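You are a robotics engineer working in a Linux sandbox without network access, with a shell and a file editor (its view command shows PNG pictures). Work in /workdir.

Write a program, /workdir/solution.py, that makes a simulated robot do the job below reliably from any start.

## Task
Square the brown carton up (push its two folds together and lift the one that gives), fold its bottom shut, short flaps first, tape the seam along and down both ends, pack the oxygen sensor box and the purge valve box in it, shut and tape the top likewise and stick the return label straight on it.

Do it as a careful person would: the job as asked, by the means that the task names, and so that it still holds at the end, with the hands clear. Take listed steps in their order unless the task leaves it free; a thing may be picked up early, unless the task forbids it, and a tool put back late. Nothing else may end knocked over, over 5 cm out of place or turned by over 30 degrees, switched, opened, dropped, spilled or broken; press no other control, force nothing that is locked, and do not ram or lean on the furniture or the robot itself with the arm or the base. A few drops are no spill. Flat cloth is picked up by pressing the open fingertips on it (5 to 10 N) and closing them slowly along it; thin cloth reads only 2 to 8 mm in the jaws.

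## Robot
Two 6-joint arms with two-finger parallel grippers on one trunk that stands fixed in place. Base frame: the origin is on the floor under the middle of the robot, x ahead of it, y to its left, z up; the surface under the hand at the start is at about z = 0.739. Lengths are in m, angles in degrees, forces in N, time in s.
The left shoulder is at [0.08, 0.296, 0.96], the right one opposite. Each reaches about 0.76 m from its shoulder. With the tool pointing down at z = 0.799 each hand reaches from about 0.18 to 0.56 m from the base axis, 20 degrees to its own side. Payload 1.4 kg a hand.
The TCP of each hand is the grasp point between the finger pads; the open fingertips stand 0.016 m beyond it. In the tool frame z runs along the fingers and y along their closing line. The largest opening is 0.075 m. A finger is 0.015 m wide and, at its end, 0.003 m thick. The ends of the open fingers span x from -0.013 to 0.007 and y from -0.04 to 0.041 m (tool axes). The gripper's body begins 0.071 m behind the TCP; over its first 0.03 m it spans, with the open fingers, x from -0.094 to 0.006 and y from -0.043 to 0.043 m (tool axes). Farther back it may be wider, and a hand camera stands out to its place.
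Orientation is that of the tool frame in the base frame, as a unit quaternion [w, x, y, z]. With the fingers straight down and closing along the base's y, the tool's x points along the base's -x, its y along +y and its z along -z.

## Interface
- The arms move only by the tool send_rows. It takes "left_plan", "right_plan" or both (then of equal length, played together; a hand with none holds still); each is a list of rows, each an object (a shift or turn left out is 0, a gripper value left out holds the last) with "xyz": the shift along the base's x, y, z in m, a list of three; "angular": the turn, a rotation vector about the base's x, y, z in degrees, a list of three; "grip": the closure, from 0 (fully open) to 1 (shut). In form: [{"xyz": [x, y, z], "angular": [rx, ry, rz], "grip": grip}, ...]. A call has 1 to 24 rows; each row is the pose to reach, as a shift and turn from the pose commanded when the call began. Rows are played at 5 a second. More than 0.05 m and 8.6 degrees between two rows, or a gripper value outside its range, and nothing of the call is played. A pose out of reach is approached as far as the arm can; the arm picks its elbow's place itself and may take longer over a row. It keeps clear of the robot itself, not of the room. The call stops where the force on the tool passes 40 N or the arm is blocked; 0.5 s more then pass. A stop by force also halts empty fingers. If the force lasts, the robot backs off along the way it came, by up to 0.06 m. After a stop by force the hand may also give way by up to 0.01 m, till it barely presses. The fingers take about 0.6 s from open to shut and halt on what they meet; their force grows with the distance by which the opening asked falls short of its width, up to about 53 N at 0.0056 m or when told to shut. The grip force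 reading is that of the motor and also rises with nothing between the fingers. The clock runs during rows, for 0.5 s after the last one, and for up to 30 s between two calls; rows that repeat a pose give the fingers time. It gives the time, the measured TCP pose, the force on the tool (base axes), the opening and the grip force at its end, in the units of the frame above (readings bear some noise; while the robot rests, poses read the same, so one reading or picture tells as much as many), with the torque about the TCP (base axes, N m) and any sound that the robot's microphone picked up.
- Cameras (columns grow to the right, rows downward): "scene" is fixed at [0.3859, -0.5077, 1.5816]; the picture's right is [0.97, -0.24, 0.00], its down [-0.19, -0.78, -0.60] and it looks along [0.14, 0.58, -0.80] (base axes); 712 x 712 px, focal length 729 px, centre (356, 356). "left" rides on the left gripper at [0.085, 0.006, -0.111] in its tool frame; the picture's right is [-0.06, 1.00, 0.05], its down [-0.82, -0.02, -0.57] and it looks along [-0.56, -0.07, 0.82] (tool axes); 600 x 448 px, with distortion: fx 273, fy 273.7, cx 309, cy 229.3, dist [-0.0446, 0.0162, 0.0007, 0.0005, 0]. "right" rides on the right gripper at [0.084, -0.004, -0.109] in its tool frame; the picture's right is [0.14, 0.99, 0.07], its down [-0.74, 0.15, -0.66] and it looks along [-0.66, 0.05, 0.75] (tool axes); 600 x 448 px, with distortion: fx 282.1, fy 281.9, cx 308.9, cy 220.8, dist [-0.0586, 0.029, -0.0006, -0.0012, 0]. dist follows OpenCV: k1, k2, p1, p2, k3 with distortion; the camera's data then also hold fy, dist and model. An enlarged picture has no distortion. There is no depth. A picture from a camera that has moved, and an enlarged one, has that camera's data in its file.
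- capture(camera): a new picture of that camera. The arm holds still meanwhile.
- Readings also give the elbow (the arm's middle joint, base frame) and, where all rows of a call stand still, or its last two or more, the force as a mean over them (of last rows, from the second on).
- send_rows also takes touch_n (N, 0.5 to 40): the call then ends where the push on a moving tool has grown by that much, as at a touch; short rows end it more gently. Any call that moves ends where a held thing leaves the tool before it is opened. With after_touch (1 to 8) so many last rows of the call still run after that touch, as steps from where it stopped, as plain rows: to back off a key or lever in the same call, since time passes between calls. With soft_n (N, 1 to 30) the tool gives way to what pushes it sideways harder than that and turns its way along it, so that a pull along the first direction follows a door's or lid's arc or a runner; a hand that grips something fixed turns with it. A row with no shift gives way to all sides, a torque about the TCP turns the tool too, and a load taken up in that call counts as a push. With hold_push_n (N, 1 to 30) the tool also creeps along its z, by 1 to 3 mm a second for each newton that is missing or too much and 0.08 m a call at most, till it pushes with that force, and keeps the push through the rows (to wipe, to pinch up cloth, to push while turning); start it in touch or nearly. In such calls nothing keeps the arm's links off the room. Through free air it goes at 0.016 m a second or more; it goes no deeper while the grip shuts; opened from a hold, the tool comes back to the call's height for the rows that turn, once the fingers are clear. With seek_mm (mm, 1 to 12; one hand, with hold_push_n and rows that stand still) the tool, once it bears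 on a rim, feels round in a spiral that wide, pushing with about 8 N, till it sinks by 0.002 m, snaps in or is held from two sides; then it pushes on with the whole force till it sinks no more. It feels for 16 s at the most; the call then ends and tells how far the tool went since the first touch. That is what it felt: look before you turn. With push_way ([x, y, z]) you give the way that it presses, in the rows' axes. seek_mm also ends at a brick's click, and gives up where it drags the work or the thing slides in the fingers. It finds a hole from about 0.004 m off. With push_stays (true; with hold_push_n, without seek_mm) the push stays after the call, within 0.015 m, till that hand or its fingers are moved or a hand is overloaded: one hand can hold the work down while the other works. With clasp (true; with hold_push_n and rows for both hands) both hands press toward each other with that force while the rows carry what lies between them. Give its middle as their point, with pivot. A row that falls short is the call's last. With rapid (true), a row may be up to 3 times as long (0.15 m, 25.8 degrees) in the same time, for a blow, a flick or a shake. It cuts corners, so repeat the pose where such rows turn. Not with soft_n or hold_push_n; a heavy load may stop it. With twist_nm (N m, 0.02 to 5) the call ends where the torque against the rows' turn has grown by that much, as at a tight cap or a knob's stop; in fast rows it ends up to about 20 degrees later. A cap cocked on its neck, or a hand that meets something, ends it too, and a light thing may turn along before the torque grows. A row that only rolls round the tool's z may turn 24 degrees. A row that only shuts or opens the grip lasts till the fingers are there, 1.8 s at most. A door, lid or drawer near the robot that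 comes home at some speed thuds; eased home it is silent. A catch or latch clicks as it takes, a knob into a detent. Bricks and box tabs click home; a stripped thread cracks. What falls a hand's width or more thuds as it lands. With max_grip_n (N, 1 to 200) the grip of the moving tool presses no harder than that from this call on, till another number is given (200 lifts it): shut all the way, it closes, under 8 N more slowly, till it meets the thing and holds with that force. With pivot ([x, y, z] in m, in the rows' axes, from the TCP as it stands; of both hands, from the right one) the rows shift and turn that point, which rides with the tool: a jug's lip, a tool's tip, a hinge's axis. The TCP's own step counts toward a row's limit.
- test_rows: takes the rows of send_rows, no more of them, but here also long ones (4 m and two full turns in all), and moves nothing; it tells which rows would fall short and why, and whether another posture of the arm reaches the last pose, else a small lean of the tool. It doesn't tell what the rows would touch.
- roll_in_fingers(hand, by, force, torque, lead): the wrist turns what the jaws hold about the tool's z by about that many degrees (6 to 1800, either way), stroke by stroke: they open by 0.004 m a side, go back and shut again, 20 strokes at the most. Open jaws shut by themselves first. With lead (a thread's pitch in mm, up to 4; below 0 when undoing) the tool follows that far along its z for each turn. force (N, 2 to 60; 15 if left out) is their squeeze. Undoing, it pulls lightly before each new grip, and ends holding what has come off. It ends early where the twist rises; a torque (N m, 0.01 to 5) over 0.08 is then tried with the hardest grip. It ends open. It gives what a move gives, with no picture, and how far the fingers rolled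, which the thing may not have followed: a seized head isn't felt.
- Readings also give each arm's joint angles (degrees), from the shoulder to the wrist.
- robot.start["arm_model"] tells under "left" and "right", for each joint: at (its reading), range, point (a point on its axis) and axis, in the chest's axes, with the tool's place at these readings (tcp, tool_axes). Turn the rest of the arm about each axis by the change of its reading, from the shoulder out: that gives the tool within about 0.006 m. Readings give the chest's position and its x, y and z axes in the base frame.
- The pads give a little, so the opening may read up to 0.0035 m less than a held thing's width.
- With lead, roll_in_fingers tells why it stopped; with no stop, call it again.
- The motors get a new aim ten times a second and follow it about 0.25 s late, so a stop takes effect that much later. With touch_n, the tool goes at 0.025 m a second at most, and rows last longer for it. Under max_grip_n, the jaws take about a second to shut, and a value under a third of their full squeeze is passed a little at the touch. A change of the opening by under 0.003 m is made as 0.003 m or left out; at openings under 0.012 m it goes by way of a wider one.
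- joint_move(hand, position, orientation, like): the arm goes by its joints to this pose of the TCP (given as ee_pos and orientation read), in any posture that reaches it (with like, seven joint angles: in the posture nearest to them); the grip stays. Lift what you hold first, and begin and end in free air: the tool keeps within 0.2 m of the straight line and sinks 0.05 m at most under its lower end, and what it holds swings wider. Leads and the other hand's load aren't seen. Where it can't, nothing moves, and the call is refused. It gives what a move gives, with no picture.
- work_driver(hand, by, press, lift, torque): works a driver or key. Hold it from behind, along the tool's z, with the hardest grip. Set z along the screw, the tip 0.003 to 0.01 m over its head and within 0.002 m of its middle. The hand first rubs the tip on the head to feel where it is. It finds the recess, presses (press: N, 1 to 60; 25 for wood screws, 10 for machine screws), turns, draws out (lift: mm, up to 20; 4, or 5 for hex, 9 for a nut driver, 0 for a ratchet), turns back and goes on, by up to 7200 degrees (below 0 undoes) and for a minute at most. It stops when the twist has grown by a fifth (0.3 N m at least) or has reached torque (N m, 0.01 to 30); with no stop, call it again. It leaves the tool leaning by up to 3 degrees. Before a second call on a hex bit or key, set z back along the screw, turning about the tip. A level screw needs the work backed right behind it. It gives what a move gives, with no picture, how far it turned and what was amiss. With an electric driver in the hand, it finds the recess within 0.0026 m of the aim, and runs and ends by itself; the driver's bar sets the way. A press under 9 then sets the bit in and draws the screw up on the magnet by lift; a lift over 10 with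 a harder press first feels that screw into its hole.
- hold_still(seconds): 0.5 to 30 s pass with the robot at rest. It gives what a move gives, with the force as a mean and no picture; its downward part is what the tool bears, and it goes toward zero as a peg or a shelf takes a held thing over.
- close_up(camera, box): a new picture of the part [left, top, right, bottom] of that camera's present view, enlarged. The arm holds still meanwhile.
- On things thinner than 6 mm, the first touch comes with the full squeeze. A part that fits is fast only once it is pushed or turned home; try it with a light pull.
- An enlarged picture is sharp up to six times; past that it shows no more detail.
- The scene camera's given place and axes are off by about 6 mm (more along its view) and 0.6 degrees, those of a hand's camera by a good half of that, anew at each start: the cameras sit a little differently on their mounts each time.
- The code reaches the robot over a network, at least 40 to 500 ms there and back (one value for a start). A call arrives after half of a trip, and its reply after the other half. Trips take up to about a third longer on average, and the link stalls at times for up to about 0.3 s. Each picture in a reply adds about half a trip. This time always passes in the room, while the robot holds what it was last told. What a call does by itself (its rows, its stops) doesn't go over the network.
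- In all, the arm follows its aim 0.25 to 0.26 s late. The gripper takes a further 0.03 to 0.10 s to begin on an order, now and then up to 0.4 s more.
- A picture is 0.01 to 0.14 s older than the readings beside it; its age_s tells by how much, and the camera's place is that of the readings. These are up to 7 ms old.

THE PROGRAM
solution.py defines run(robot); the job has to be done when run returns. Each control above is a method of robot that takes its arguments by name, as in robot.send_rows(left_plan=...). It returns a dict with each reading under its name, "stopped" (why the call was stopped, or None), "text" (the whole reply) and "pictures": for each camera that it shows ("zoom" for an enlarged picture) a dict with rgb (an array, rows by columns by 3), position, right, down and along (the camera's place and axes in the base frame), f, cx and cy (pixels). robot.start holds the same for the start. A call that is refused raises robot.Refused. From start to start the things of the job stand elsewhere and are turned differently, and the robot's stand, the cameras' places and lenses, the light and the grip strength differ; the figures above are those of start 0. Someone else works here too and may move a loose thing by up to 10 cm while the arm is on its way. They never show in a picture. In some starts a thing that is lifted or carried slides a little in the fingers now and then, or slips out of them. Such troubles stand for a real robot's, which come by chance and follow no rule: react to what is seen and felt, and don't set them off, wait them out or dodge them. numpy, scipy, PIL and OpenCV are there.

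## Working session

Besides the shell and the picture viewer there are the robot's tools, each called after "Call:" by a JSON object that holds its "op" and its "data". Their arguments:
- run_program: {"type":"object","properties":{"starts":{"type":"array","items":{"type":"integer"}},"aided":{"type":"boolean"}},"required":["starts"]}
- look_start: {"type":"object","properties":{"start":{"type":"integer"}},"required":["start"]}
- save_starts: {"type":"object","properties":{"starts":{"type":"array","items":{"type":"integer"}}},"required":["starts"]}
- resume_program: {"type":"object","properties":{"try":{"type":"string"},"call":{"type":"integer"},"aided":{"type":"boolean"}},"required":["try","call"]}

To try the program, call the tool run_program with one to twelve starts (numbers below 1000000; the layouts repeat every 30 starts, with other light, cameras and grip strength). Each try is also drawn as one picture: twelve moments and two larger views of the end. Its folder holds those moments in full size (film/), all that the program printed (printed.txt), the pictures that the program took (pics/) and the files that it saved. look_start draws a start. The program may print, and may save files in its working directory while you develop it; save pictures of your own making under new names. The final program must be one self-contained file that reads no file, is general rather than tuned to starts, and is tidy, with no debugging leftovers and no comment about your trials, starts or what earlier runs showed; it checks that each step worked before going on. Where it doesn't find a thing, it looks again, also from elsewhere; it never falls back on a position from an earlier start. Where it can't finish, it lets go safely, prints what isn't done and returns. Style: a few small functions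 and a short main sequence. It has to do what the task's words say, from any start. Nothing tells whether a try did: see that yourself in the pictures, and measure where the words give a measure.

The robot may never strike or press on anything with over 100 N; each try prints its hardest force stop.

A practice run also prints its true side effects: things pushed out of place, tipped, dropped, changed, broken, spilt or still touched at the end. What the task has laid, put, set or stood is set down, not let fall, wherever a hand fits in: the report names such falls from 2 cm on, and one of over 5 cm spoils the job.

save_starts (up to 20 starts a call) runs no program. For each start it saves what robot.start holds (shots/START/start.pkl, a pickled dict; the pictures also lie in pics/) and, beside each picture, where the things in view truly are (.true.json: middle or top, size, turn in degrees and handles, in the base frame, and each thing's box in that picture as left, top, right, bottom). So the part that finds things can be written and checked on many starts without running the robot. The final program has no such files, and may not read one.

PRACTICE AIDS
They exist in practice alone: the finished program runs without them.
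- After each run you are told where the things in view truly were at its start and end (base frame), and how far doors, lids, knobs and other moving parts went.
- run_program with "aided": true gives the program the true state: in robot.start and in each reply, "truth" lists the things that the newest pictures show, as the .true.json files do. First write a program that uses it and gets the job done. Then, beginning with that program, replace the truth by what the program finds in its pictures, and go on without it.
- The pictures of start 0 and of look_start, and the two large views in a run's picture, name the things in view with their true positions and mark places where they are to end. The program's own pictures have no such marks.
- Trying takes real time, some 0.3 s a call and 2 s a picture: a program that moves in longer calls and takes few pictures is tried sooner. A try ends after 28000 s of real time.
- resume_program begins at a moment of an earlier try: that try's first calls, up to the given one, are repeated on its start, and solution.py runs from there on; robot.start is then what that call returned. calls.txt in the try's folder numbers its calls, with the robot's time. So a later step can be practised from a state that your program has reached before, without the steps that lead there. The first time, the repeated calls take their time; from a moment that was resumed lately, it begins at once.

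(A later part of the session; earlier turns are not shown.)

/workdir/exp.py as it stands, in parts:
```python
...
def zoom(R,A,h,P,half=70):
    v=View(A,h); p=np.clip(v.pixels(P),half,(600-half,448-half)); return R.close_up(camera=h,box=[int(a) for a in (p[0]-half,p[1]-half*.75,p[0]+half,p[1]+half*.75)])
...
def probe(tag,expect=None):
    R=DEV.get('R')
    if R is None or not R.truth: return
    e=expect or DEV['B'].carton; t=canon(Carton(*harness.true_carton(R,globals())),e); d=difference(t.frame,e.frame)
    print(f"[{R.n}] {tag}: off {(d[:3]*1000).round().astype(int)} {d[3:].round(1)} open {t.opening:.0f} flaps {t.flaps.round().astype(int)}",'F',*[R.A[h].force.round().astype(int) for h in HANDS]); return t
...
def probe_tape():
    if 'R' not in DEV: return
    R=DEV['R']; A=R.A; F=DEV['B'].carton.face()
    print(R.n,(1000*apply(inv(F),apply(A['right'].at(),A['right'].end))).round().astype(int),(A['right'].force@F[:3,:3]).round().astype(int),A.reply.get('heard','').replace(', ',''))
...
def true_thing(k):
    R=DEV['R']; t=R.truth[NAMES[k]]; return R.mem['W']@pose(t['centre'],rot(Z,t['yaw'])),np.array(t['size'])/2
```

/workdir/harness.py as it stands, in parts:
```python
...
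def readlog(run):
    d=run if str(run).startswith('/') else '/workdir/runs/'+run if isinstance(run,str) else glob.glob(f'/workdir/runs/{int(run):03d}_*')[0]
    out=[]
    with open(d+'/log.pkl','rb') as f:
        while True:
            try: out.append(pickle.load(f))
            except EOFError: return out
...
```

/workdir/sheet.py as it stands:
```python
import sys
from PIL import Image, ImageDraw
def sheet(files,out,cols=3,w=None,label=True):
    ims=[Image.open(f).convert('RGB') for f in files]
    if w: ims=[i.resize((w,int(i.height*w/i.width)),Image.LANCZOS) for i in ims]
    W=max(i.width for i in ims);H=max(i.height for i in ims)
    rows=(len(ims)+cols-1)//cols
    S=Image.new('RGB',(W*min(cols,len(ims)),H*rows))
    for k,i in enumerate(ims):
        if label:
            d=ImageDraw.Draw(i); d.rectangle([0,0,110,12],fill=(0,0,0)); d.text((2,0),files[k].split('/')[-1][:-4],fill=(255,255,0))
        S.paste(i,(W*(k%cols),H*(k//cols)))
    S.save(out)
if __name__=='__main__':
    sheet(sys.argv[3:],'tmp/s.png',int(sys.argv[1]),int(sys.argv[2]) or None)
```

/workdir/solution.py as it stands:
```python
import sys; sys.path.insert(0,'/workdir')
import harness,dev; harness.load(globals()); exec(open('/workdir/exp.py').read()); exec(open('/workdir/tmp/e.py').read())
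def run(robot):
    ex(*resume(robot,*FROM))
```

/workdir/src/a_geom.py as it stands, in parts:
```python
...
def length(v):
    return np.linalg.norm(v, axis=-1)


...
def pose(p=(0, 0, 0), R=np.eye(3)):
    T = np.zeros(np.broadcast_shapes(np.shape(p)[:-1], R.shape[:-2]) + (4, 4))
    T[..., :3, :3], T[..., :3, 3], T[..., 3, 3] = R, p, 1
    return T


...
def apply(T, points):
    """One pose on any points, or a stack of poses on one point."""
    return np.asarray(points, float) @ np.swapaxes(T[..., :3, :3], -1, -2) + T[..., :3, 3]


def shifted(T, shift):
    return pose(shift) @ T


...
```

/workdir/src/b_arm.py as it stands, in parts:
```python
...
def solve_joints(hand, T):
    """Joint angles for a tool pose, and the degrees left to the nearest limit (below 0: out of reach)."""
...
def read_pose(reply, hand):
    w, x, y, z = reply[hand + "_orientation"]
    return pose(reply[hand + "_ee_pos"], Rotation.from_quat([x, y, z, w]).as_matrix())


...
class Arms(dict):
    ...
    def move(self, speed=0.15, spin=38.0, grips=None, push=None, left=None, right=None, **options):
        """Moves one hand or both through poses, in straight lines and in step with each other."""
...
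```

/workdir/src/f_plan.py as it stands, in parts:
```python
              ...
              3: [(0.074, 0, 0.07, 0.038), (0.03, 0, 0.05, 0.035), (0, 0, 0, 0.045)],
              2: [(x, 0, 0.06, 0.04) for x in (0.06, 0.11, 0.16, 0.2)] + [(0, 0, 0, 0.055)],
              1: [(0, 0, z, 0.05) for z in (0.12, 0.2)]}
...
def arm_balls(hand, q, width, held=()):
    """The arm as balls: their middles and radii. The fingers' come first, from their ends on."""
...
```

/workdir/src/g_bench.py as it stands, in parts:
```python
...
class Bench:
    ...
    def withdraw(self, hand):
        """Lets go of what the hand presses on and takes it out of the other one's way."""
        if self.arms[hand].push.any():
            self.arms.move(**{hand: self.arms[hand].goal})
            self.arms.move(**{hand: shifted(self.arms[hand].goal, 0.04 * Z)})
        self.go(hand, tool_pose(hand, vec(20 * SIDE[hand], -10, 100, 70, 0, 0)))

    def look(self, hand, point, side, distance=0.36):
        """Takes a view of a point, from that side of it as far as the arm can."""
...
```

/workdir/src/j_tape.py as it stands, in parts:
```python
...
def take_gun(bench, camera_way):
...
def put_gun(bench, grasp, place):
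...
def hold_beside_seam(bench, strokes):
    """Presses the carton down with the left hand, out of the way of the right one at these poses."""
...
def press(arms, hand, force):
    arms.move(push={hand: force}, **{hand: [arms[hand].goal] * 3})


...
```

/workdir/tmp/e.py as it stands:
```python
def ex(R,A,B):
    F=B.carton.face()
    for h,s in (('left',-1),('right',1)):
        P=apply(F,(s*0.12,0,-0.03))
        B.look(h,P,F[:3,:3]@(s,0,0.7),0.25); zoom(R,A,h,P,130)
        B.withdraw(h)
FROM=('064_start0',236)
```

View /workdir/tmp/s.png

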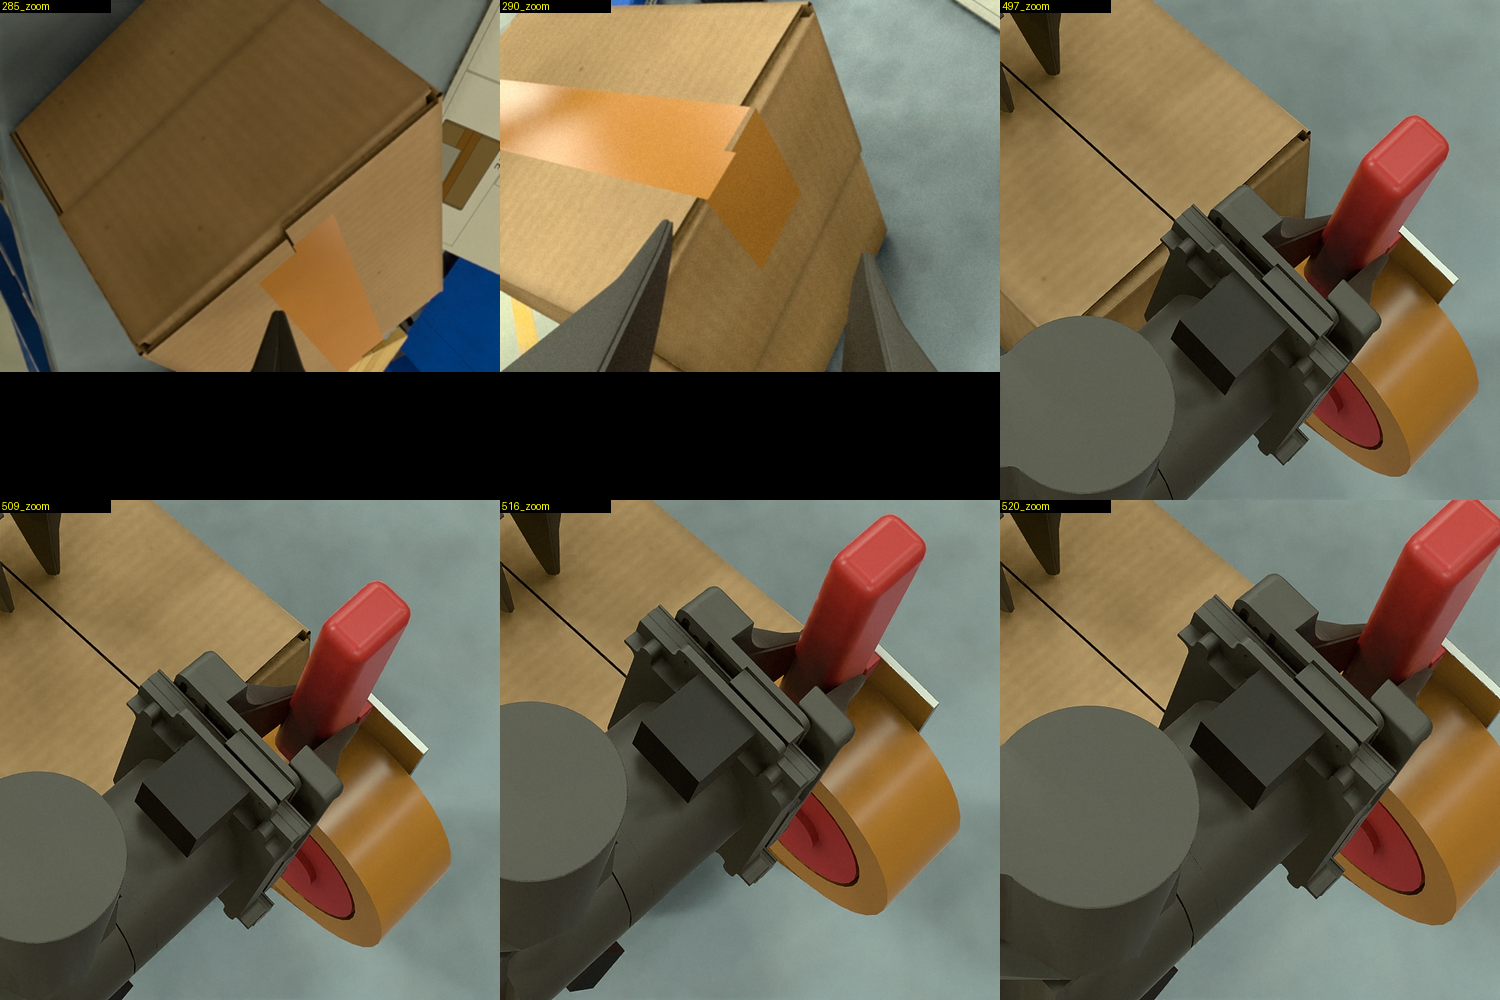

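```bash
cd /workdir && for r in 060 061 062 063; do echo == $r; cut -c1-140 runs/${r}_start0/printed.txt | tail -22; ls runs/${r}_start0/pics | grep png | tr '\n' ' '; done; ls runs/064_start0/pics | grep png| tr '\n' ' '; grep -n "rest\|roll(" runs/064_start0/solution.py | head
```

```text
== 060
206 [141   3 -55] [ 4  3 -4] 
207 [140   3 -55] [ 6  1 -4] 
208 [138   4  -1] [ 6  2 -3] riprip
209 [135   4   2] [-1 -2 -4] 
210 [109   1  19] [ 3  1 -4] 
211 [106  -4  11] [1 1 0] rip
212 [61  0 11] [1 2 2] riprip
  beside [ -0.085   0.065   4.895 -37.684 -35.391] left 0.06
218 [-109   -1   11] [ 1 -2  0] ripriprip
219 [-110   -1   11] [ 1 -1 -5] 
220 [-137    0  -10] [ 0  1 -2] 
221 [-134   -1  -11] [-4  1 -3] rip
222 [-134   -1  -58] [-4  0 -2] rip
[223] taped: off [ 2 -3  0] [-0.  -0.   1.8] open 92 flaps [90 91 90 90  0  0  0  3] F [ 0  1 12] [-2  3 -2]
MARK taped 224
225 [-136    0  -59] [-5  2 -6] 
226 [-138    1  -58] [-4  2 -4] snap
227 [-141    2  -56] [-5  2 -4] 
228 [-146    8  -49] [-5  2 -1] 
231 [-162    0  -60] [ 2 -2 -5] 
232 [-180   -1  -30] [ 2  0 -7] 
233 [-180    0   41] [ 0 -1 -6] 
237_scene.png 263_scene.png 269_scene.png 270_left.png 274_scene.png 275_left.png == 061
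226 cut [-103.    6.  -42.] [-1.5  1.4  0.5]  
227 off [-171.   11.   70.] [-0.5  0.3 -1.9]  
[237] parked: off [0 0 0] [ 0. -0. -0.] open 92 flaps [90 91 90 90  0  0 -1  3] F [2 1 2] [-1  1 -3]
MARK parked 239
[242] right hand out of reach, approached as far as the arm can row 9 (row 9: joint 4 at its end (1 is at the shoulder); short by 0.01 m and
[246] clasped: off [-21  19   0] [-0.   0.1 -6.3] open 92 flaps [90 91 90 90  0  0 -1  3] F [-2  2  1] [0 0 0]
[248] lifted: off [ 12  48 -14] [ 51.  -74.1  -5.2] open 92 flaps [90 91 90 90  0  0 -1  3] F [ 0 -1 -3] [ 5 -4 -1]
[253] carried: off [-40 -26  75] [ 35.3 -82.3   9.2] open 92 flaps [90 91 90 90  2  0 -1  3] F [ 2 -1 -2] [ 4 -1  6]
MARK laid 254
267_scene.png 280_scene.png 281_scene.png 290_scene.png 292_scene.png 297_scene.png == 062
start 310.7 0.0 39.2
209 312.2 314.2 0.0 0.0219 39.1 53.3 [-0.114 -0.105 -0.105] None [0.01, 0.06, 0.03]
210 314.6 316.7 0.0 0.0219 39.2 52.9 [-0.111 -0.115 -0.097] None [0.01, 0.06, 0.05]
211 315.7 318.0 0.0 0.0219 39.5 53.0 [-0.11  -0.117 -0.137] None [0.01, -0.02, 0.04]
212 317.8 320.0 0.0 0.0219 39.5 52.9 [-0.113 -0.113 -0.147] None [0.02, -0.01, 0.04]
213 319.2 321.6 0.0 0.0219 39.6 53.5 [-0.113 -0.113 -0.146] None [0.04, -0.02, 0.06]
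214 320.6 322.5 0.0 0.0219 39.4 53.2 [-0.113 -0.113 -0.146] None [0.01, -0.02, 0.05]
215 323.1 325.0 0.0 0.0219 39.3 53.1 [-0.113 -0.113 -0.146] None [0.02, -0.01, 0.04]
216 324.2 326.0 0.0 0.0219 39.5 52.8 [-0.113 -0.113 -0.146] None [0.02, -0.02, -0.03]
217 325.5 327.3 0.0 0.0219 39.6 53.0 [-0.113 -0.113 -0.146] None [0.05, -0.01, 0.05]
[219] right hand out of reach, approached as far as the arm can row 16 (row 16: joint 6 at its end (1 is at the shoulder); short by 0.011 m 
218 329.3 331.8 0.0 0.0219 39.7 53.3 [-0.093 -0.146 -0.153] None [0.03, 0.02, 0.03]
219 330.5 332.8 0.0 0.0219 40.0 52.8 [-0.086 -0.144 -0.103] None [0.04, 0.04, 0.03]
[221] right hand out of reach, approached as far as the arm can row 1 (row 1: joint 6 at its end (1 is at the shoulder); short by 0.01 m and
220 331.4 337.1 0.0 0.0219 39.9 53.0 [-0.006 -0.255 -0.036] None [0.05, 0.02, 0.01]
[222] right hand out of reach, approached as far as the arm can row 2 (row 2: joint 6 at its end (1 is at the shoulder); short by 0.006 m an
221 332.4 338.2 0.0 0.0219 38.9 52.9 [ 0.005 -0.271 -0.036] None [0.07, 0.01, 0.02]
222 334.1 339.9 0.0 0.0219 38.9 53.3 [ 0.005 -0.274 -0.038] None [0.01, 0.03, 0.04]
250_scene.png == 063
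no gun
267_scene.png 238_scene.png 277_scene.png 278_scene.png 285_scene.png 287_scene.png 292_scene.png 
```

```bash
cd /workdir && cat > tmp/e.py <<'E'
def ex(R,A,B):
    face=B.carton.face(); arms=A; bench=B
    B.gun=true_thing('gun')[0] if 'R' in DEV else B.things['gun'][0]
    press(A,'left',-20*Z)
    grasp=take_gun(B,1); end=LONG / 2 + BOARD + ROLLER_RADIUS
    def gun(along, up, raised):
        return face @ pose((along, 0, up), rot(X, 90) @ rot(Z, -raised)) @ pose(-ROLLER) @ grasp
    def roll(push_along, push_up, *places):
        arms.move(0.05, push=dict(right=face[:3, :3] @ (push_along, 0, push_up)),
                  right=[gun(*place) for place in places] or [arms["right"].goal] * 2)
        probe_tape()
    def peek(back=True):
        T=A['left'].goal; P=apply(face,(-0.12,0,-0.02))
        A.move(left=T); A.move(left=shifted(T,0.03*Z))
        B.look('left',P,face[:3,:3]@(-0.8,1,0.3),0.22); zoom(R,A,'left',P,110)
        if back: B.go('left',shifted(T,0.02*Z)); A.move(0.05,left=T); press(A,'left',-20*Z)
    bench.go("right", gun(end + 0.02, -0.048, 100))
    roll(0, 0, (end, -0.048, 100))
    roll(-6, 0)
    roll(-6, 0.6, (end, -0.008, 100))
    roll(-1, 0.3)
    roll(-0.3, 0, (end - 0.002, 0.004, 95), (end - 0.012, 0.014, 90), (end - 0.024, 0.014, 85))
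    roll(0, -7)
    roll(-0.5, -7, (0.06, ROLLER_RADIUS, 80))
    rest = ((0, ROLLER_RADIUS, 80), (0.024 - end, ROLLER_RADIUS, 75), (-end, -0.012, 35), (-end, -0.046, 35), (-end, -0.046, 58))
    hold_beside_seam(bench, [gun(*place) for place in rest]); press(A,'left',-20*Z)
    roll(-0.5, -7, *rest[:2])
    roll(0, -0.5)
    roll(0, 0, (0.01 - end, ROLLER_RADIUS, 55), (-0.002 - end, 0.002, 40), rest[2])
    roll(6, 0)
    roll(6, -0.5, rest[3])
    roll(0,0); peek()
    roll(4,0)
    for a in (42,48,54,60): roll(4, 0, (-end,-0.046,a))
    roll(0,0); peek()
    roll(0, 0, (-end - 0.025, -0.046, 50))
    bench.withdraw("left")
    roll(0, 0, (-end - 0.03, 0.04, 50)); put_gun(B,grasp,B.gun)
    P=apply(face,(-0.12,0,-0.02)); B.look('left',P,face[:3,:3]@(-1,0,0.7),0.25); zoom(R,A,'left',P,110); probe('end')
FROM=('059_start0',198)
E
```

```text
(no output)
```

Call:
{"op": "resume_program", "data": {"try": "059_start0", "call": 198, "aided": true}}

```text
start 0: the program ran to its end; ended at 407 s after 67 calls; force stops 0; side effects: none; picture: runs/075_start0/film.png
truly, at the start (base frame, m): brown carton middle [0.465, -0.003, 0.741], turned -92.0 degrees; oxygen sensor box middle [0.473, 0.309, 0.757], turned 55.0 degrees; brown carton inside top [0.42, -0.001, 0.827], turned -92.0 degrees; purge valve box middle [0.351, 0.18, 0.76], turned -25.0 degrees; return label middle [0.58, 0.249, 0.814], turned -88.0 degrees; brown carton front bottom flap middle [0.371, 0.001, 0.741], turned to 0.0 degrees (shut 90.0, open 0.0); brown carton left bottom flap middle [0.376, 0.036, 0.748], turned to 0.0 degrees (shut 90.0, open 0.0); brown carton back bottom flap middle [0.364, -0.168, 0.751], turned to 0.0 degrees (shut 90.0, open 0.0); brown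 carton right bottom flap middle [0.366, -0.204, 0.744], turned to -0.0 degrees (shut 90.0, open 0.0); brown carton left wall middle [0.466, 0.033, 0.748], turned to 2.0 degrees (shut 90.0, open 0.0); brown carton back wall middle [0.458, -0.172, 0.751], turned to 178.0 degrees (shut 90.0, open 0.0); brown carton right wall middle [0.456, -0.208, 0.744], turned to 2.0 degrees (shut 90.0, open 0.0); brown carton left top flap middle [0.556, 0.029, 0.748], turned to 0.0 degrees (shut 90.0, open 0.0); brown carton front top flap middle [0.558, -0.006, 0.741], turned to 0.0 degrees (shut 90.0, open 0.0); brown carton back top flap middle [0.551, -0.176, 0.751], turned to 0.0 degrees (shut 90.0, open 0.0); label feeder middle [0.606, 0.25, 0.776], turned -88.0 degrees
truly, at the end (base frame, m): brown carton middle [0.365, -0.167, 0.875], turned -55.0 degrees; oxygen sensor box middle [0.473, 0.309, 0.757], turned 55.0 degrees; brown carton inside top [0.435, -0.117, 0.92], turned -55.0 degrees; purge valve box middle [0.357, 0.227, 0.76], turned -2.0 degrees; return label middle [0.58, 0.249, 0.814], turned -88.0 degrees; red tape gun middle [0.445, -0.485, 0.768], turned 64.0 degrees; brown carton left wall middle [0.364, -0.016, 0.875], turned to 91.7 degrees (shut 90.0, open 0.0); brown carton left bottom flap middle [0.39, -0.05, 0.922], turned to 90.0 degrees (shut 90.0, open 0.0); brown carton back bottom flap middle [0.468, -0.088, 0.926], turned to 90.3 degrees (shut 90.0, open 0.0); brown carton left top flap middle [0.365, -0.017, 0.786], turned to 2.8 degrees (shut 90.0, open 0.0); brown carton back wall middle [0.503, -0.063, 0.875], turned to 88.3 degrees (shut 90.0, open 0.0); brown carton front bottom flap middle [0.4, -0.142, 0.926], turned to 90.2 degrees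 (shut 90.0, open 0.0); brown carton back top flap middle [0.503, -0.063, 0.782], turned to -0.1 degrees (shut 90.0, open 0.0); brown carton right bottom flap middle [0.478, -0.18, 0.922], turned to 90.7 degrees (shut 90.0, open 0.0); brown carton right wall middle [0.504, -0.215, 0.875], turned to 91.7 degrees (shut 90.0, open 0.0); brown carton front top flap middle [0.365, -0.167, 0.782], turned to 0.7 degrees (shut 90.0, open 0.0)
truly, parts that move: brown carton front bottom flap turns from 90 (shut) to 0 (open) degrees: 0 at the start, 0 to 90.3 on the way, 90.2 at the end; brown carton left bottom flap turns from 90 (shut) to 0 (open) degrees: 0 at the start, 0 to 90.3 on the way, 90 at the end; brown carton back bottom flap turns from 90 (shut) to 0 (open) degrees: 0 at the start, 0 to 90.3 on the way, 90.3 at the end; brown carton right bottom flap turns from 90 (shut) to 0 (open) degrees: -0 at the start, -0 to 90.7 on the way, 90.7 at the end; brown carton left wall turns from 90 (shut) to 0 (open) degrees: 2 at the start, 2 to 91.7 on the way, 91.7 at the end; brown carton back wall turns from 90 (shut) to 0 (open) degrees: 178 at the start, 88.3 to 178 on the way, 88.3 at the end; brown carton right wall turns from 90 (shut) to 0 (open) degrees: 2 at the start, 2 to 91.7 on the way, 91.7 at the end; brown carton left top flap turns from 90 (shut) to 0 (open) degrees: 0 at the start, 0 to 2.8 on the way, 2.8 at the end
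gun width 0.0219
207 [138   1 -45] [ 3  2 -5] 
208 [136   2 -44] [ 9  3 -3] rip
209 [136   1  -6] [ 6  0 -6] rip
210 [135   1  -5] [ 1 -1 -5] 
211 [108   2  18] [ 1  2 -3] 
212 [105  -2  12] [2 2 4] rip
213 [63  0 12] [3 2 3] rip
  beside [ -0.082   0.063   4.042 -39.115 -36.957] left 0.07
220 [-109    0   12] [ 2 -1  1] ripriprip
221 [-110    0   13] [ 1 -2 -5] 
222 [-139    2  -10] [ 0  1 -3] 
223 [-137    2  -10] [-7  1 -2] rip
224 [-137    1  -45] [-4 -1 -1] rip
225 [-138    1  -45] [-1  0 -3] 
235 [-136    1  -46] [-4  1 -2] 
236 [-138    1  -45] [-5  1 -3] 
237 [-138    1  -44] [-5  2 -5] snap
238 [-140    1  -42] [-6  1 -3] 
239 [-143    2  -41] [-7  1 -1] 
240 [-143    2  -43] [-2  2 -5] 
250 [-162   -1  -46] [ 3 -1 -3] 
254 [-165   -1   40] [ 0  1 -7] 
[265] end: off [ 1 -1  0] [ 0.1  0.1 -0.3] open 92 flaps [90 91 90 90  1  0  0  3] F [1 1 2] [ 0  0 -1]
```

```bash
cd /workdir && python3 sheet.py 3 500 runs/075_start0/pics/*zoom*.png
```

```text
(no output)
```

View /workdir/tmp/s.png

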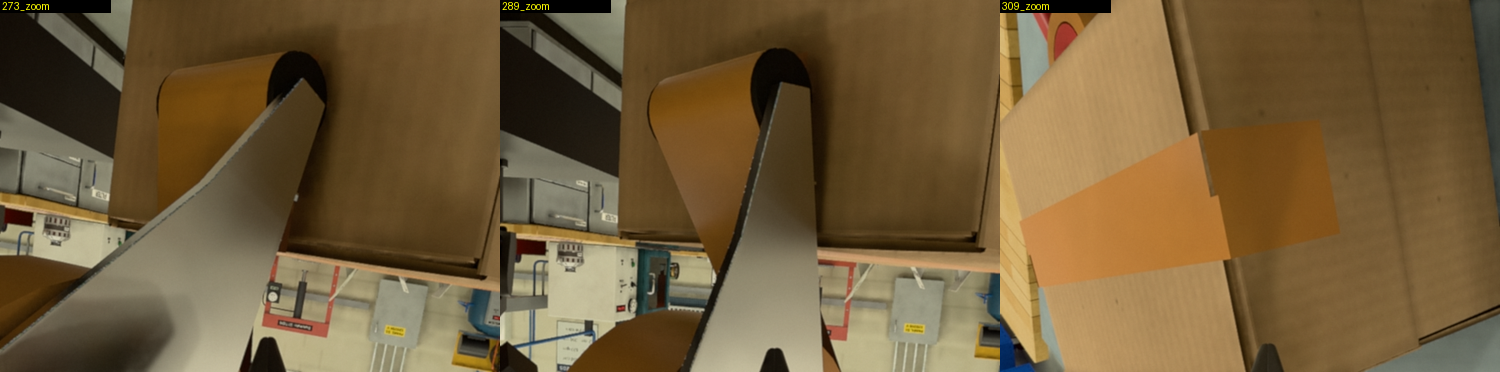

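```bash
cd /workdir && python3 - <<'E'
s=open('tmp/e.py').read()
s=s.replace("(-end, -0.046, 35), (-end, -0.046, 58))","(-end, -0.058, 35), (-end, -0.058, 58))")
s=s.replace("""    roll(0,0); peek()
    roll(4,0)
    for a in (42,48,54,60): roll(4, 0, (-end,-0.046,a))
    roll(0,0); peek()
    roll(0, 0, (-end - 0.025, -0.046, 50))
""","""    roll(3,0,rest[4])
    roll(0, 0, (-end - 0.025, -0.058, 50))
""").replace("-0.048","-0.033")
s=s.replace("probe('end')","P=apply(face,(0.12,0,-0.02)); B.withdraw('left'); B.look('right',P,face[:3,:3]@(1,0,0.7),0.25); zoom(R,A,'right',P,110)")
open('tmp/e.py','w').write(s)
E
```

```text
(no output)
```

Call:
{"op": "resume_program", "data": {"try": "059_start0", "call": 198, "aided": true}}

```text
start 0: the program ran to its end; ended at 384 s after 48 calls; force stops 0; side effects: none; picture: runs/076_start0/film.png
truly, at the start (base frame, m): brown carton middle [0.465, -0.003, 0.741], turned -92.0 degrees; oxygen sensor box middle [0.473, 0.309, 0.757], turned 55.0 degrees; brown carton inside top [0.42, -0.001, 0.827], turned -92.0 degrees; purge valve box middle [0.351, 0.18, 0.76], turned -25.0 degrees; return label middle [0.58, 0.249, 0.814], turned -88.0 degrees; brown carton front bottom flap middle [0.371, 0.001, 0.741], turned to 0.0 degrees (shut 90.0, open 0.0); brown carton left bottom flap middle [0.376, 0.036, 0.748], turned to 0.0 degrees (shut 90.0, open 0.0); brown carton back bottom flap middle [0.364, -0.168, 0.751], turned to 0.0 degrees (shut 90.0, open 0.0); brown carton right bottom flap middle [0.366, -0.204, 0.744], turned to -0.0 degrees (shut 90.0, open 0.0); brown carton left wall middle [0.466, 0.033, 0.748], turned to 2.0 degrees (shut 90.0, open 0.0); brown carton back wall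 middle [0.458, -0.172, 0.751], turned to 178.0 degrees (shut 90.0, open 0.0); brown carton right wall middle [0.456, -0.208, 0.744], turned to 2.0 degrees (shut 90.0, open 0.0); brown carton left top flap middle [0.556, 0.029, 0.748], turned to 0.0 degrees (shut 90.0, open 0.0); brown carton front top flap middle [0.558, -0.006, 0.741], turned to 0.0 degrees (shut 90.0, open 0.0); brown carton back top flap middle [0.551, -0.176, 0.751], turned to 0.0 degrees (shut 90.0, open 0.0); label feeder middle [0.606, 0.25, 0.776], turned -88.0 degrees
truly, at the end (base frame, m): brown carton middle [0.364, -0.166, 0.875], turned -55.0 degrees; oxygen sensor box middle [0.473, 0.309, 0.757], turned 55.0 degrees; brown carton inside top [0.435, -0.116, 0.92], turned -55.0 degrees; purge valve box middle [0.357, 0.227, 0.76], turned -2.0 degrees; return label middle [0.58, 0.249, 0.814], turned -88.0 degrees; brown carton right bottom flap middle [0.478, -0.179, 0.922], turned to 90.7 degrees (shut 90.0, open 0.0); brown carton right wall middle [0.504, -0.213, 0.875], turned to 91.7 degrees (shut 90.0, open 0.0); brown carton front bottom flap middle [0.4, -0.141, 0.926], turned to 90.2 degrees (shut 90.0, open 0.0); brown carton right top flap middle [0.504, -0.213, 0.786], turned to 0.0 degrees (shut 90.0, open 0.0); brown carton back bottom flap middle [0.468, -0.086, 0.926], turned to 90.3 degrees (shut 90.0, open 0.0); brown carton back wall middle [0.503, -0.061, 0.875], turned to 88.3 degrees (shut 90.0, open 0.0); brown carton front top flap middle [0.365, -0.166, 0.782], turned to 0.4 degrees (shut 90.0, open 0.0); brown carton left bottom flap middle [0.389, -0.049, 0.922], turned to 90.0 degrees (shut 90.0, open 0.0); red tape gun middle [0.443, -0.486, 0.768],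 turned 64.0 degrees; brown carton back top flap middle [0.503, -0.062, 0.782], turned to 0.3 degrees (shut 90.0, open 0.0); brown carton left wall middle [0.363, -0.014, 0.875], turned to 91.7 degrees (shut 90.0, open 0.0)
truly, parts that move: brown carton front bottom flap turns from 90 (shut) to 0 (open) degrees: 0 at the start, 0 to 90.3 on the way, 90.2 at the end; brown carton left bottom flap turns from 90 (shut) to 0 (open) degrees: 0 at the start, 0 to 90.3 on the way, 90 at the end; brown carton back bottom flap turns from 90 (shut) to 0 (open) degrees: 0 at the start, 0 to 90.3 on the way, 90.3 at the end; brown carton right bottom flap turns from 90 (shut) to 0 (open) degrees: -0 at the start, -0 to 90.7 on the way, 90.7 at the end; brown carton left wall turns from 90 (shut) to 0 (open) degrees: 2 at the start, 2 to 91.7 on the way, 91.7 at the end; brown carton back wall turns from 90 (shut) to 0 (open) degrees: 178 at the start, 88.3 to 178 on the way, 88.3 at the end; brown carton right wall turns from 90 (shut) to 0 (open) degrees: 2 at the start, 2 to 91.7 on the way, 91.7 at the end; brown carton left top flap turns from 90 (shut) to 0 (open) degrees: 0 at the start, 0 to 2.8 on the way, 2.8 at the end
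gun width 0.0219
207 [137   1 -30] [ 3  2 -4] 
208 [136   1 -29] [ 8  2 -6] rip
209 [136   1  -6] [ 5 -2 -7] rip
210 [135   1  -4] [ 3  0 -6] 
211 [107   1  17] [ 3  4 -3] 
212 [106  -3  12] [1 1 1] rip
213 [63  0 12] [1 1 4] rip
  beside [ -0.084   0.065   4.628 -37.935 -36.706] left 0.06
220 [-108    0   12] [ 1 -1  0] ripriprip
221 [-110   -1   12] [ 1  0 -5] 
[222] right hand out of reach, approached as far as the arm can row 15 (row 15: the arm would meet the other arm; short by 0.009 m and 2.0 degrees)
222 [-137    0    1] [ 2 -2 -4] 
[223] right hand out of reach, approached as far as the arm can row 1 (row 1: the arm would meet the other arm; short by 0.012 m and 3.0 degrees)
223 [-125   -1   13] [ 1  0 -3] 
[224] right hand out of reach, approached as far as the arm can row 1 (row 1: the arm would meet the other arm; short by 0.01 m and 3.0 degrees)
224 [-124    1   18] [ 1  0 -4] 
[225] right hand out of reach, approached as far as the arm can row 1 (row 1: the arm would meet the other arm; short by 0.027 m and 6.0 degrees)
225 [-126    0   18] [ 2 -2 -5] 
[226] right hand out of reach, approached as far as the arm can row 1 (row 1: the arm would meet the other arm; short by 0.012 m and 5.0 degrees)
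226 [-126    0   18] [ 2 -2 -4] 
230 [-166   12   66] [ 0 -1 -7] 
  settle right 27.60
```

```bash
cd /workdir && python3 sheet.py 3 500 runs/076_start0/pics/*zoom*.png
```

```text
(no output)
```

View /workdir/tmp/s.png

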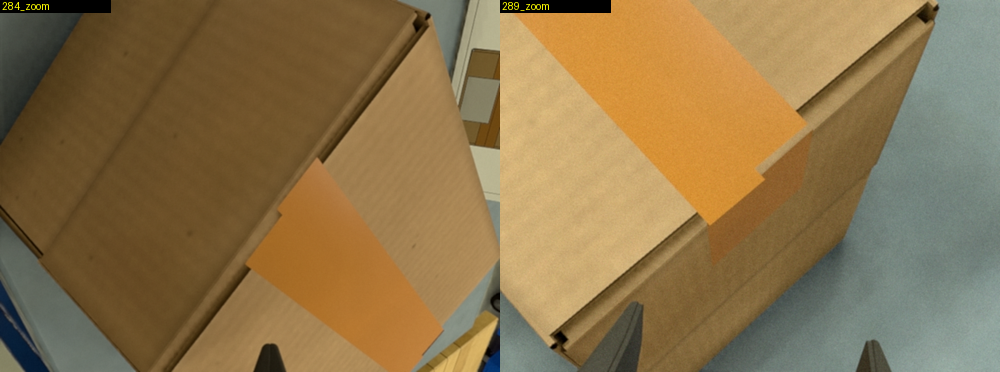

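```bash
cd /workdir && ls runs/076_start0/film runs/076_start0/pics | grep png | tr '\n' ' '; python3 sheet.py 3 500 runs/076_start0/pics/283_left.png runs/076_start0/pics/288_right.png runs/074_start0/pics/284_left.png
```

```text
00_292s.png 01_293s.png 02_293s.png 03_310s.png 04_310s.png 05_329s.png 06_329s.png 07_347s.png 08_347s.png 09_366s.png 10_366s.png 11_384s.png 238_scene.png 282_left.png 283_left.png 284_zoom.png 287_right.png 288_right.png 289_zoom.png 
```

View /workdir/tmp/s.png

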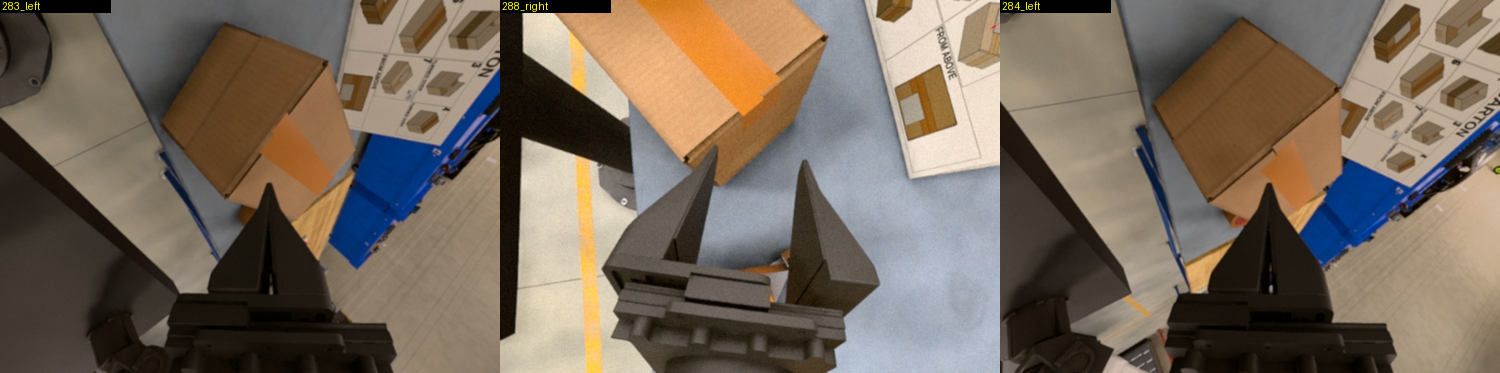

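```bash
cd /workdir && cat > tmp/t3.py <<'E'
exec(open('/workdir/off.py').read())
names=['fing']*24+['body']*9+['wrist']*3+['brack']*4+['cam']+['l3']*3+['fore']*4+['elbow']+['upper']*2
def gap(TL,TR,wl,wr):
    a,ra=arm_balls('left',solve_joints('left',TL)[0],wl); b,rb=arm_balls('right',solve_joints('right',TR)[0],wr)
    d=length(a[:,None]-b)-ra[:,None]-rb; o=[]
    for k in np.argsort(d.ravel())[:3]:
        i,j=np.unravel_index(k,d.shape); o.append('%s%d-%s%d %.0f'%(names[i],i,names[j],j,1000*d[i,j]))
    return o
import glob
for d in sorted(glob.glob('runs/0[3-9]*')):
    try: L=harness.readlog(d.split('/')[1])
    except Exception: continue
    k=0
    for l in L:
        r=l['reply']
        if 'would meet' in r.get('text','') and l['arms'] and (k:=k+1)<2:
            ar=l['arms']; w=r['left_grip_width'],r['right_grip_width']
            print(d[5:8],l['n'],[k for k in r if 'reach' in k][0][:6],r['text'].split('would meet')[1][:50],'read',gap(read_pose(r,'left'),read_pose(r,'right'),*w),'Ltold',gap(ar['left']['told'],read_pose(r,'right'),*w)[:2])
E
python3 tmp/t3.py | awk '!s[$2]++'
```

```text
034 81 right   the other arm; short by 0.005 m and 1.0 degrees)
 read ['fore44-l343 34', 'elbow48-wrist35 37', 'elbow48-wrist34 47'] Ltold ['fore44-l343 32', 'elbow48-wrist35 36']
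043 98 left h  the other arm; short by 0.006 m and 4.0 degrees)
 read ['cam40-l341 -1', 'cam40-l342 22', 'brack39-l341 28'] Ltold ['cam40-l341 -10', 'brack39-l341 14']
076 222 right   the other arm; short by 0.009 m and 2.0 degrees)
 read ['elbow48-body32 53', 'elbow48-body31 57', 'upper50-body32 58'] Ltold ['elbow48-body32 36', 'elbow48-fing23 40']
```

```bash
cd /workdir && cat > tmp/t4.py <<'E'
exec(open('/workdir/off.py').read())
names=np.array(['fing']*24+['body']*9+['wrist']*3+['brack']*4+['cam']+['l3']*3+['fore']*4+['elbow']+['upper']*2)
import glob
M=np.ones((51,51))
for d in sorted(glob.glob('runs/0[3-9]*')):
    try: L=harness.readlog(d.split('/')[1])
    except Exception: continue
    for l in L[-120:]:
        r=l['reply']
        if 'left_ee_pos' in r and 'reach' not in r['text'] and l['arms'] and not r['stopped']:
            (a,ra),(b,rb)=[arm_balls(h,solve_joints(h,l['arms'][h]['told'])[0],r[h+'_grip_width']) for h in HANDS]
            M=np.minimum(M,length(a[:,None]-b)-ra[:,None]-rb)
M=np.minimum(M,M.T); ks=list(dict.fromkeys(names)); print(ks)
for a in ks: print(a,[int(1000*M[np.ix_(names==a,names==b)].min()) for b in ks])
l=[l for l in harness.readlog(76) if l['n']==222][0]
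for h in HANDS: print(solve_joints(h,l['arms'][h]['told'])[0],solve_joints(h,read_pose(l['reply'],h))[0],l['reply'][h+'_elbow'],l['reply'][h+'_ee_pos'])
E
python3 tmp/t4.py; python3 sheet.py 2 500 runs/076_start0/film/05*.png runs/076_start0/film/07*.png
```

```text
[np.str_('fing'), np.str_('body'), np.str_('wrist'), np.str_('brack'), np.str_('cam'), np.str_('l3'), np.str_('fore'), np.str_('elbow'), np.str_('upper')]
fing [-18, -7, 19, 48, 28, 27, 31, 36, 27]
body [-7, -18, 19, 46, 27, 5, 61, 33, 6]
wrist [19, 19, 54, 82, 43, 23, 35, 28, 32]
brack [48, 46, 82, 117, 79, 53, 69, 46, 96]
cam [28, 27, 43, 79, 103, 28, 58, 46, 84]
l3 [27, 5, 23, 53, 28, 9, 26, 57, 38]
fore [31, 61, 35, 69, 58, 26, 65, 96, 103]
elbow [36, 33, 28, 46, 46, 57, 96, 199, 232]
upper [27, 6, 32, 96, 84, 38, 103, 232, 269]
[-27.923  41.66   78.272  52.835  23.11    4.171] [-27.696  34.697  73.851  47.786  32.832   1.532] [0.211, 0.2211, 1.1771] [0.4324, 0.0038, 0.942]
[ 78.555   8.652 123.959 -40.062  48.79  -52.238] [ 75.384   2.575 123.026 -27.413  43.959 -41.906] [0.0679, -0.269, 1.2241] [0.3014, 0.0844, 1.0728]
```

View /workdir/tmp/s.png

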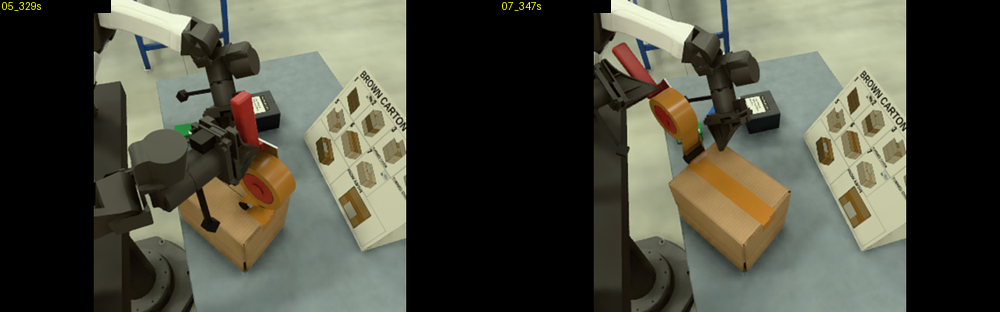

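```bash
cd /workdir && sed -i 's/+ \[(0, 0, 0, 0.055)\]/+ [(0, 0, 0, 0.1)]/' src/f_plan.py && sed -i "s/; P=apply(face,(0.12,0,-0.02)); B.withdraw.*//" tmp/e.py && tail -3 tmp/e.py
```

```text
    roll(0, 0, (-end - 0.03, 0.04, 50)); put_gun(B,grasp,B.gun)
    P=apply(face,(-0.12,0,-0.02)); B.look('left',P,face[:3,:3]@(-1,0,0.7),0.25); zoom(R,A,'left',P,110)
FROM=('059_start0',198)
```

Call:
{"op": "resume_program", "data": {"try": "059_start0", "call": 198, "aided": true}}

```text
start 0: the program ran to its end; ended at 379 s after 42 calls; force stops 0; side effects: none; picture: runs/077_start0/film.png
truly, at the start (base frame, m): brown carton middle [0.465, -0.003, 0.741], turned -92.0 degrees; oxygen sensor box middle [0.473, 0.309, 0.757], turned 55.0 degrees; brown carton inside top [0.42, -0.001, 0.827], turned -92.0 degrees; purge valve box middle [0.351, 0.18, 0.76], turned -25.0 degrees; return label middle [0.58, 0.249, 0.814], turned -88.0 degrees; brown carton front bottom flap middle [0.371, 0.001, 0.741], turned to 0.0 degrees (shut 90.0, open 0.0); brown carton left bottom flap middle [0.376, 0.036, 0.748], turned to 0.0 degrees (shut 90.0, open 0.0); brown carton back bottom flap middle [0.364, -0.168, 0.751], turned to 0.0 degrees (shut 90.0, open 0.0); brown carton right bottom flap middle [0.366, -0.204, 0.744], turned to -0.0 degrees (shut 90.0, open 0.0); brown carton left wall middle [0.466, 0.033, 0.748], turned to 2.0 degrees (shut 90.0, open 0.0); brown carton back wall middle [0.458, -0.172, 0.751], turned to 178.0 degrees (shut 90.0, open 0.0); brown carton right wall middle [0.456, -0.208, 0.744], turned to 2.0 degrees (shut 90.0, open 0.0); brown carton left top flap middle [0.556, 0.029, 0.748], turned to 0.0 degrees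 (shut 90.0, open 0.0); brown carton front top flap middle [0.558, -0.006, 0.741], turned to 0.0 degrees (shut 90.0, open 0.0); brown carton back top flap middle [0.551, -0.176, 0.751], turned to 0.0 degrees (shut 90.0, open 0.0); label feeder middle [0.606, 0.25, 0.776], turned -88.0 degrees
truly, at the end (base frame, m): brown carton middle [0.365, -0.166, 0.875], turned -55.0 degrees; oxygen sensor box middle [0.473, 0.309, 0.757], turned 55.0 degrees; brown carton inside top [0.435, -0.116, 0.92], turned -55.0 degrees; purge valve box middle [0.357, 0.227, 0.76], turned -2.0 degrees; return label middle [0.58, 0.249, 0.814], turned -88.0 degrees; red tape gun middle [0.442, -0.49, 0.768], turned 63.0 degrees; brown carton left bottom flap middle [0.389, -0.049, 0.922], turned to 90.0 degrees (shut 90.0, open 0.0); brown carton left wall middle [0.363, -0.014, 0.875], turned to 91.7 degrees (shut 90.0, open 0.0); brown carton front bottom flap middle [0.4, -0.141, 0.926], turned to 90.2 degrees (shut 90.0, open 0.0); brown carton back bottom flap middle [0.468, -0.086, 0.926], turned to 90.3 degrees (shut 90.0, open 0.0); brown carton left top flap middle [0.365, -0.016, 0.786], turned to 2.8 degrees (shut 90.0, open 0.0); brown carton back wall middle [0.503, -0.061, 0.875], turned to 88.3 degrees (shut 90.0, open 0.0); brown carton right bottom flap middle [0.478, -0.178, 0.922], turned to 90.7 degrees (shut 90.0, open 0.0); brown carton front top flap middle [0.365, -0.166, 0.782], turned to 0.3 degrees (shut 90.0, open 0.0); brown carton back top flap middle [0.503, -0.061, 0.782], turned to 0.5 degrees (shut 90.0, open 0.0); brown carton right wall middle [0.505, -0.213, 0.875], turned to 91.7 degrees (shut 90.0, open 0.0)
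truly, parts that move: brown carton front bottom flap turns from 90 (shut) to 0 (open) degrees: 0 at the start, 0 to 90.3 on the way, 90.2 at the end; brown carton left bottom flap turns from 90 (shut) to 0 (open) degrees: 0 at the start, 0 to 90.3 on the way, 90 at the end; brown carton back bottom flap turns from 90 (shut) to 0 (open) degrees: 0 at the start, 0 to 90.3 on the way, 90.3 at the end; brown carton right bottom flap turns from 90 (shut) to 0 (open) degrees: -0 at the start, -0 to 90.7 on the way, 90.7 at the end; brown carton left wall turns from 90 (shut) to 0 (open) degrees: 2 at the start, 2 to 91.7 on the way, 91.7 at the end; brown carton back wall turns from 90 (shut) to 0 (open) degrees: 178 at the start, 88.3 to 178 on the way, 88.3 at the end; brown carton right wall turns from 90 (shut) to 0 (open) degrees: 2 at the start, 2 to 91.7 on the way, 91.7 at the end; brown carton left top flap turns from 90 (shut) to 0 (open) degrees: 0 at the start, 0 to 2.8 on the way, 2.8 at the end
gun width 0.0219
207 [137   1 -28] [ 4  2 -4] 
208 [136   2 -29] [ 8  1 -3] rip
209 [136   1  -6] [ 6  0 -6] rip
210 [135   1  -3] [-1 -1 -6] 
211 [110   1  19] [ 1  2 -2] rip
212 [107  -2  12] [2 0 4] 
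213 [63  0 12] [2 1 3] rip
  beside [ -0.085   0.065  12.213 -49.534 -40.797] left 0.11
220 [-108    0   12] [ 2 -1  1] ripriprip
221 [-110    0   12] [ 0 -1 -5] 
222 [-139    2  -10] [-1  1 -3] 
223 [-137    3  -10] [-8  2 -2] rip
224 [-137    2  -57] [-5  0 -1] rip
225 [-142    2  -57] [-5  3 -4] snap
226 [-163    0  -57] [ 3 -4 -4] 
230 [-166    0   41] [ 0  1 -5]
```

```bash
cd /workdir && python3 sheet.py 3 400 runs/077_start0/pics/*zoom*.png
```

```text
(no output)
```

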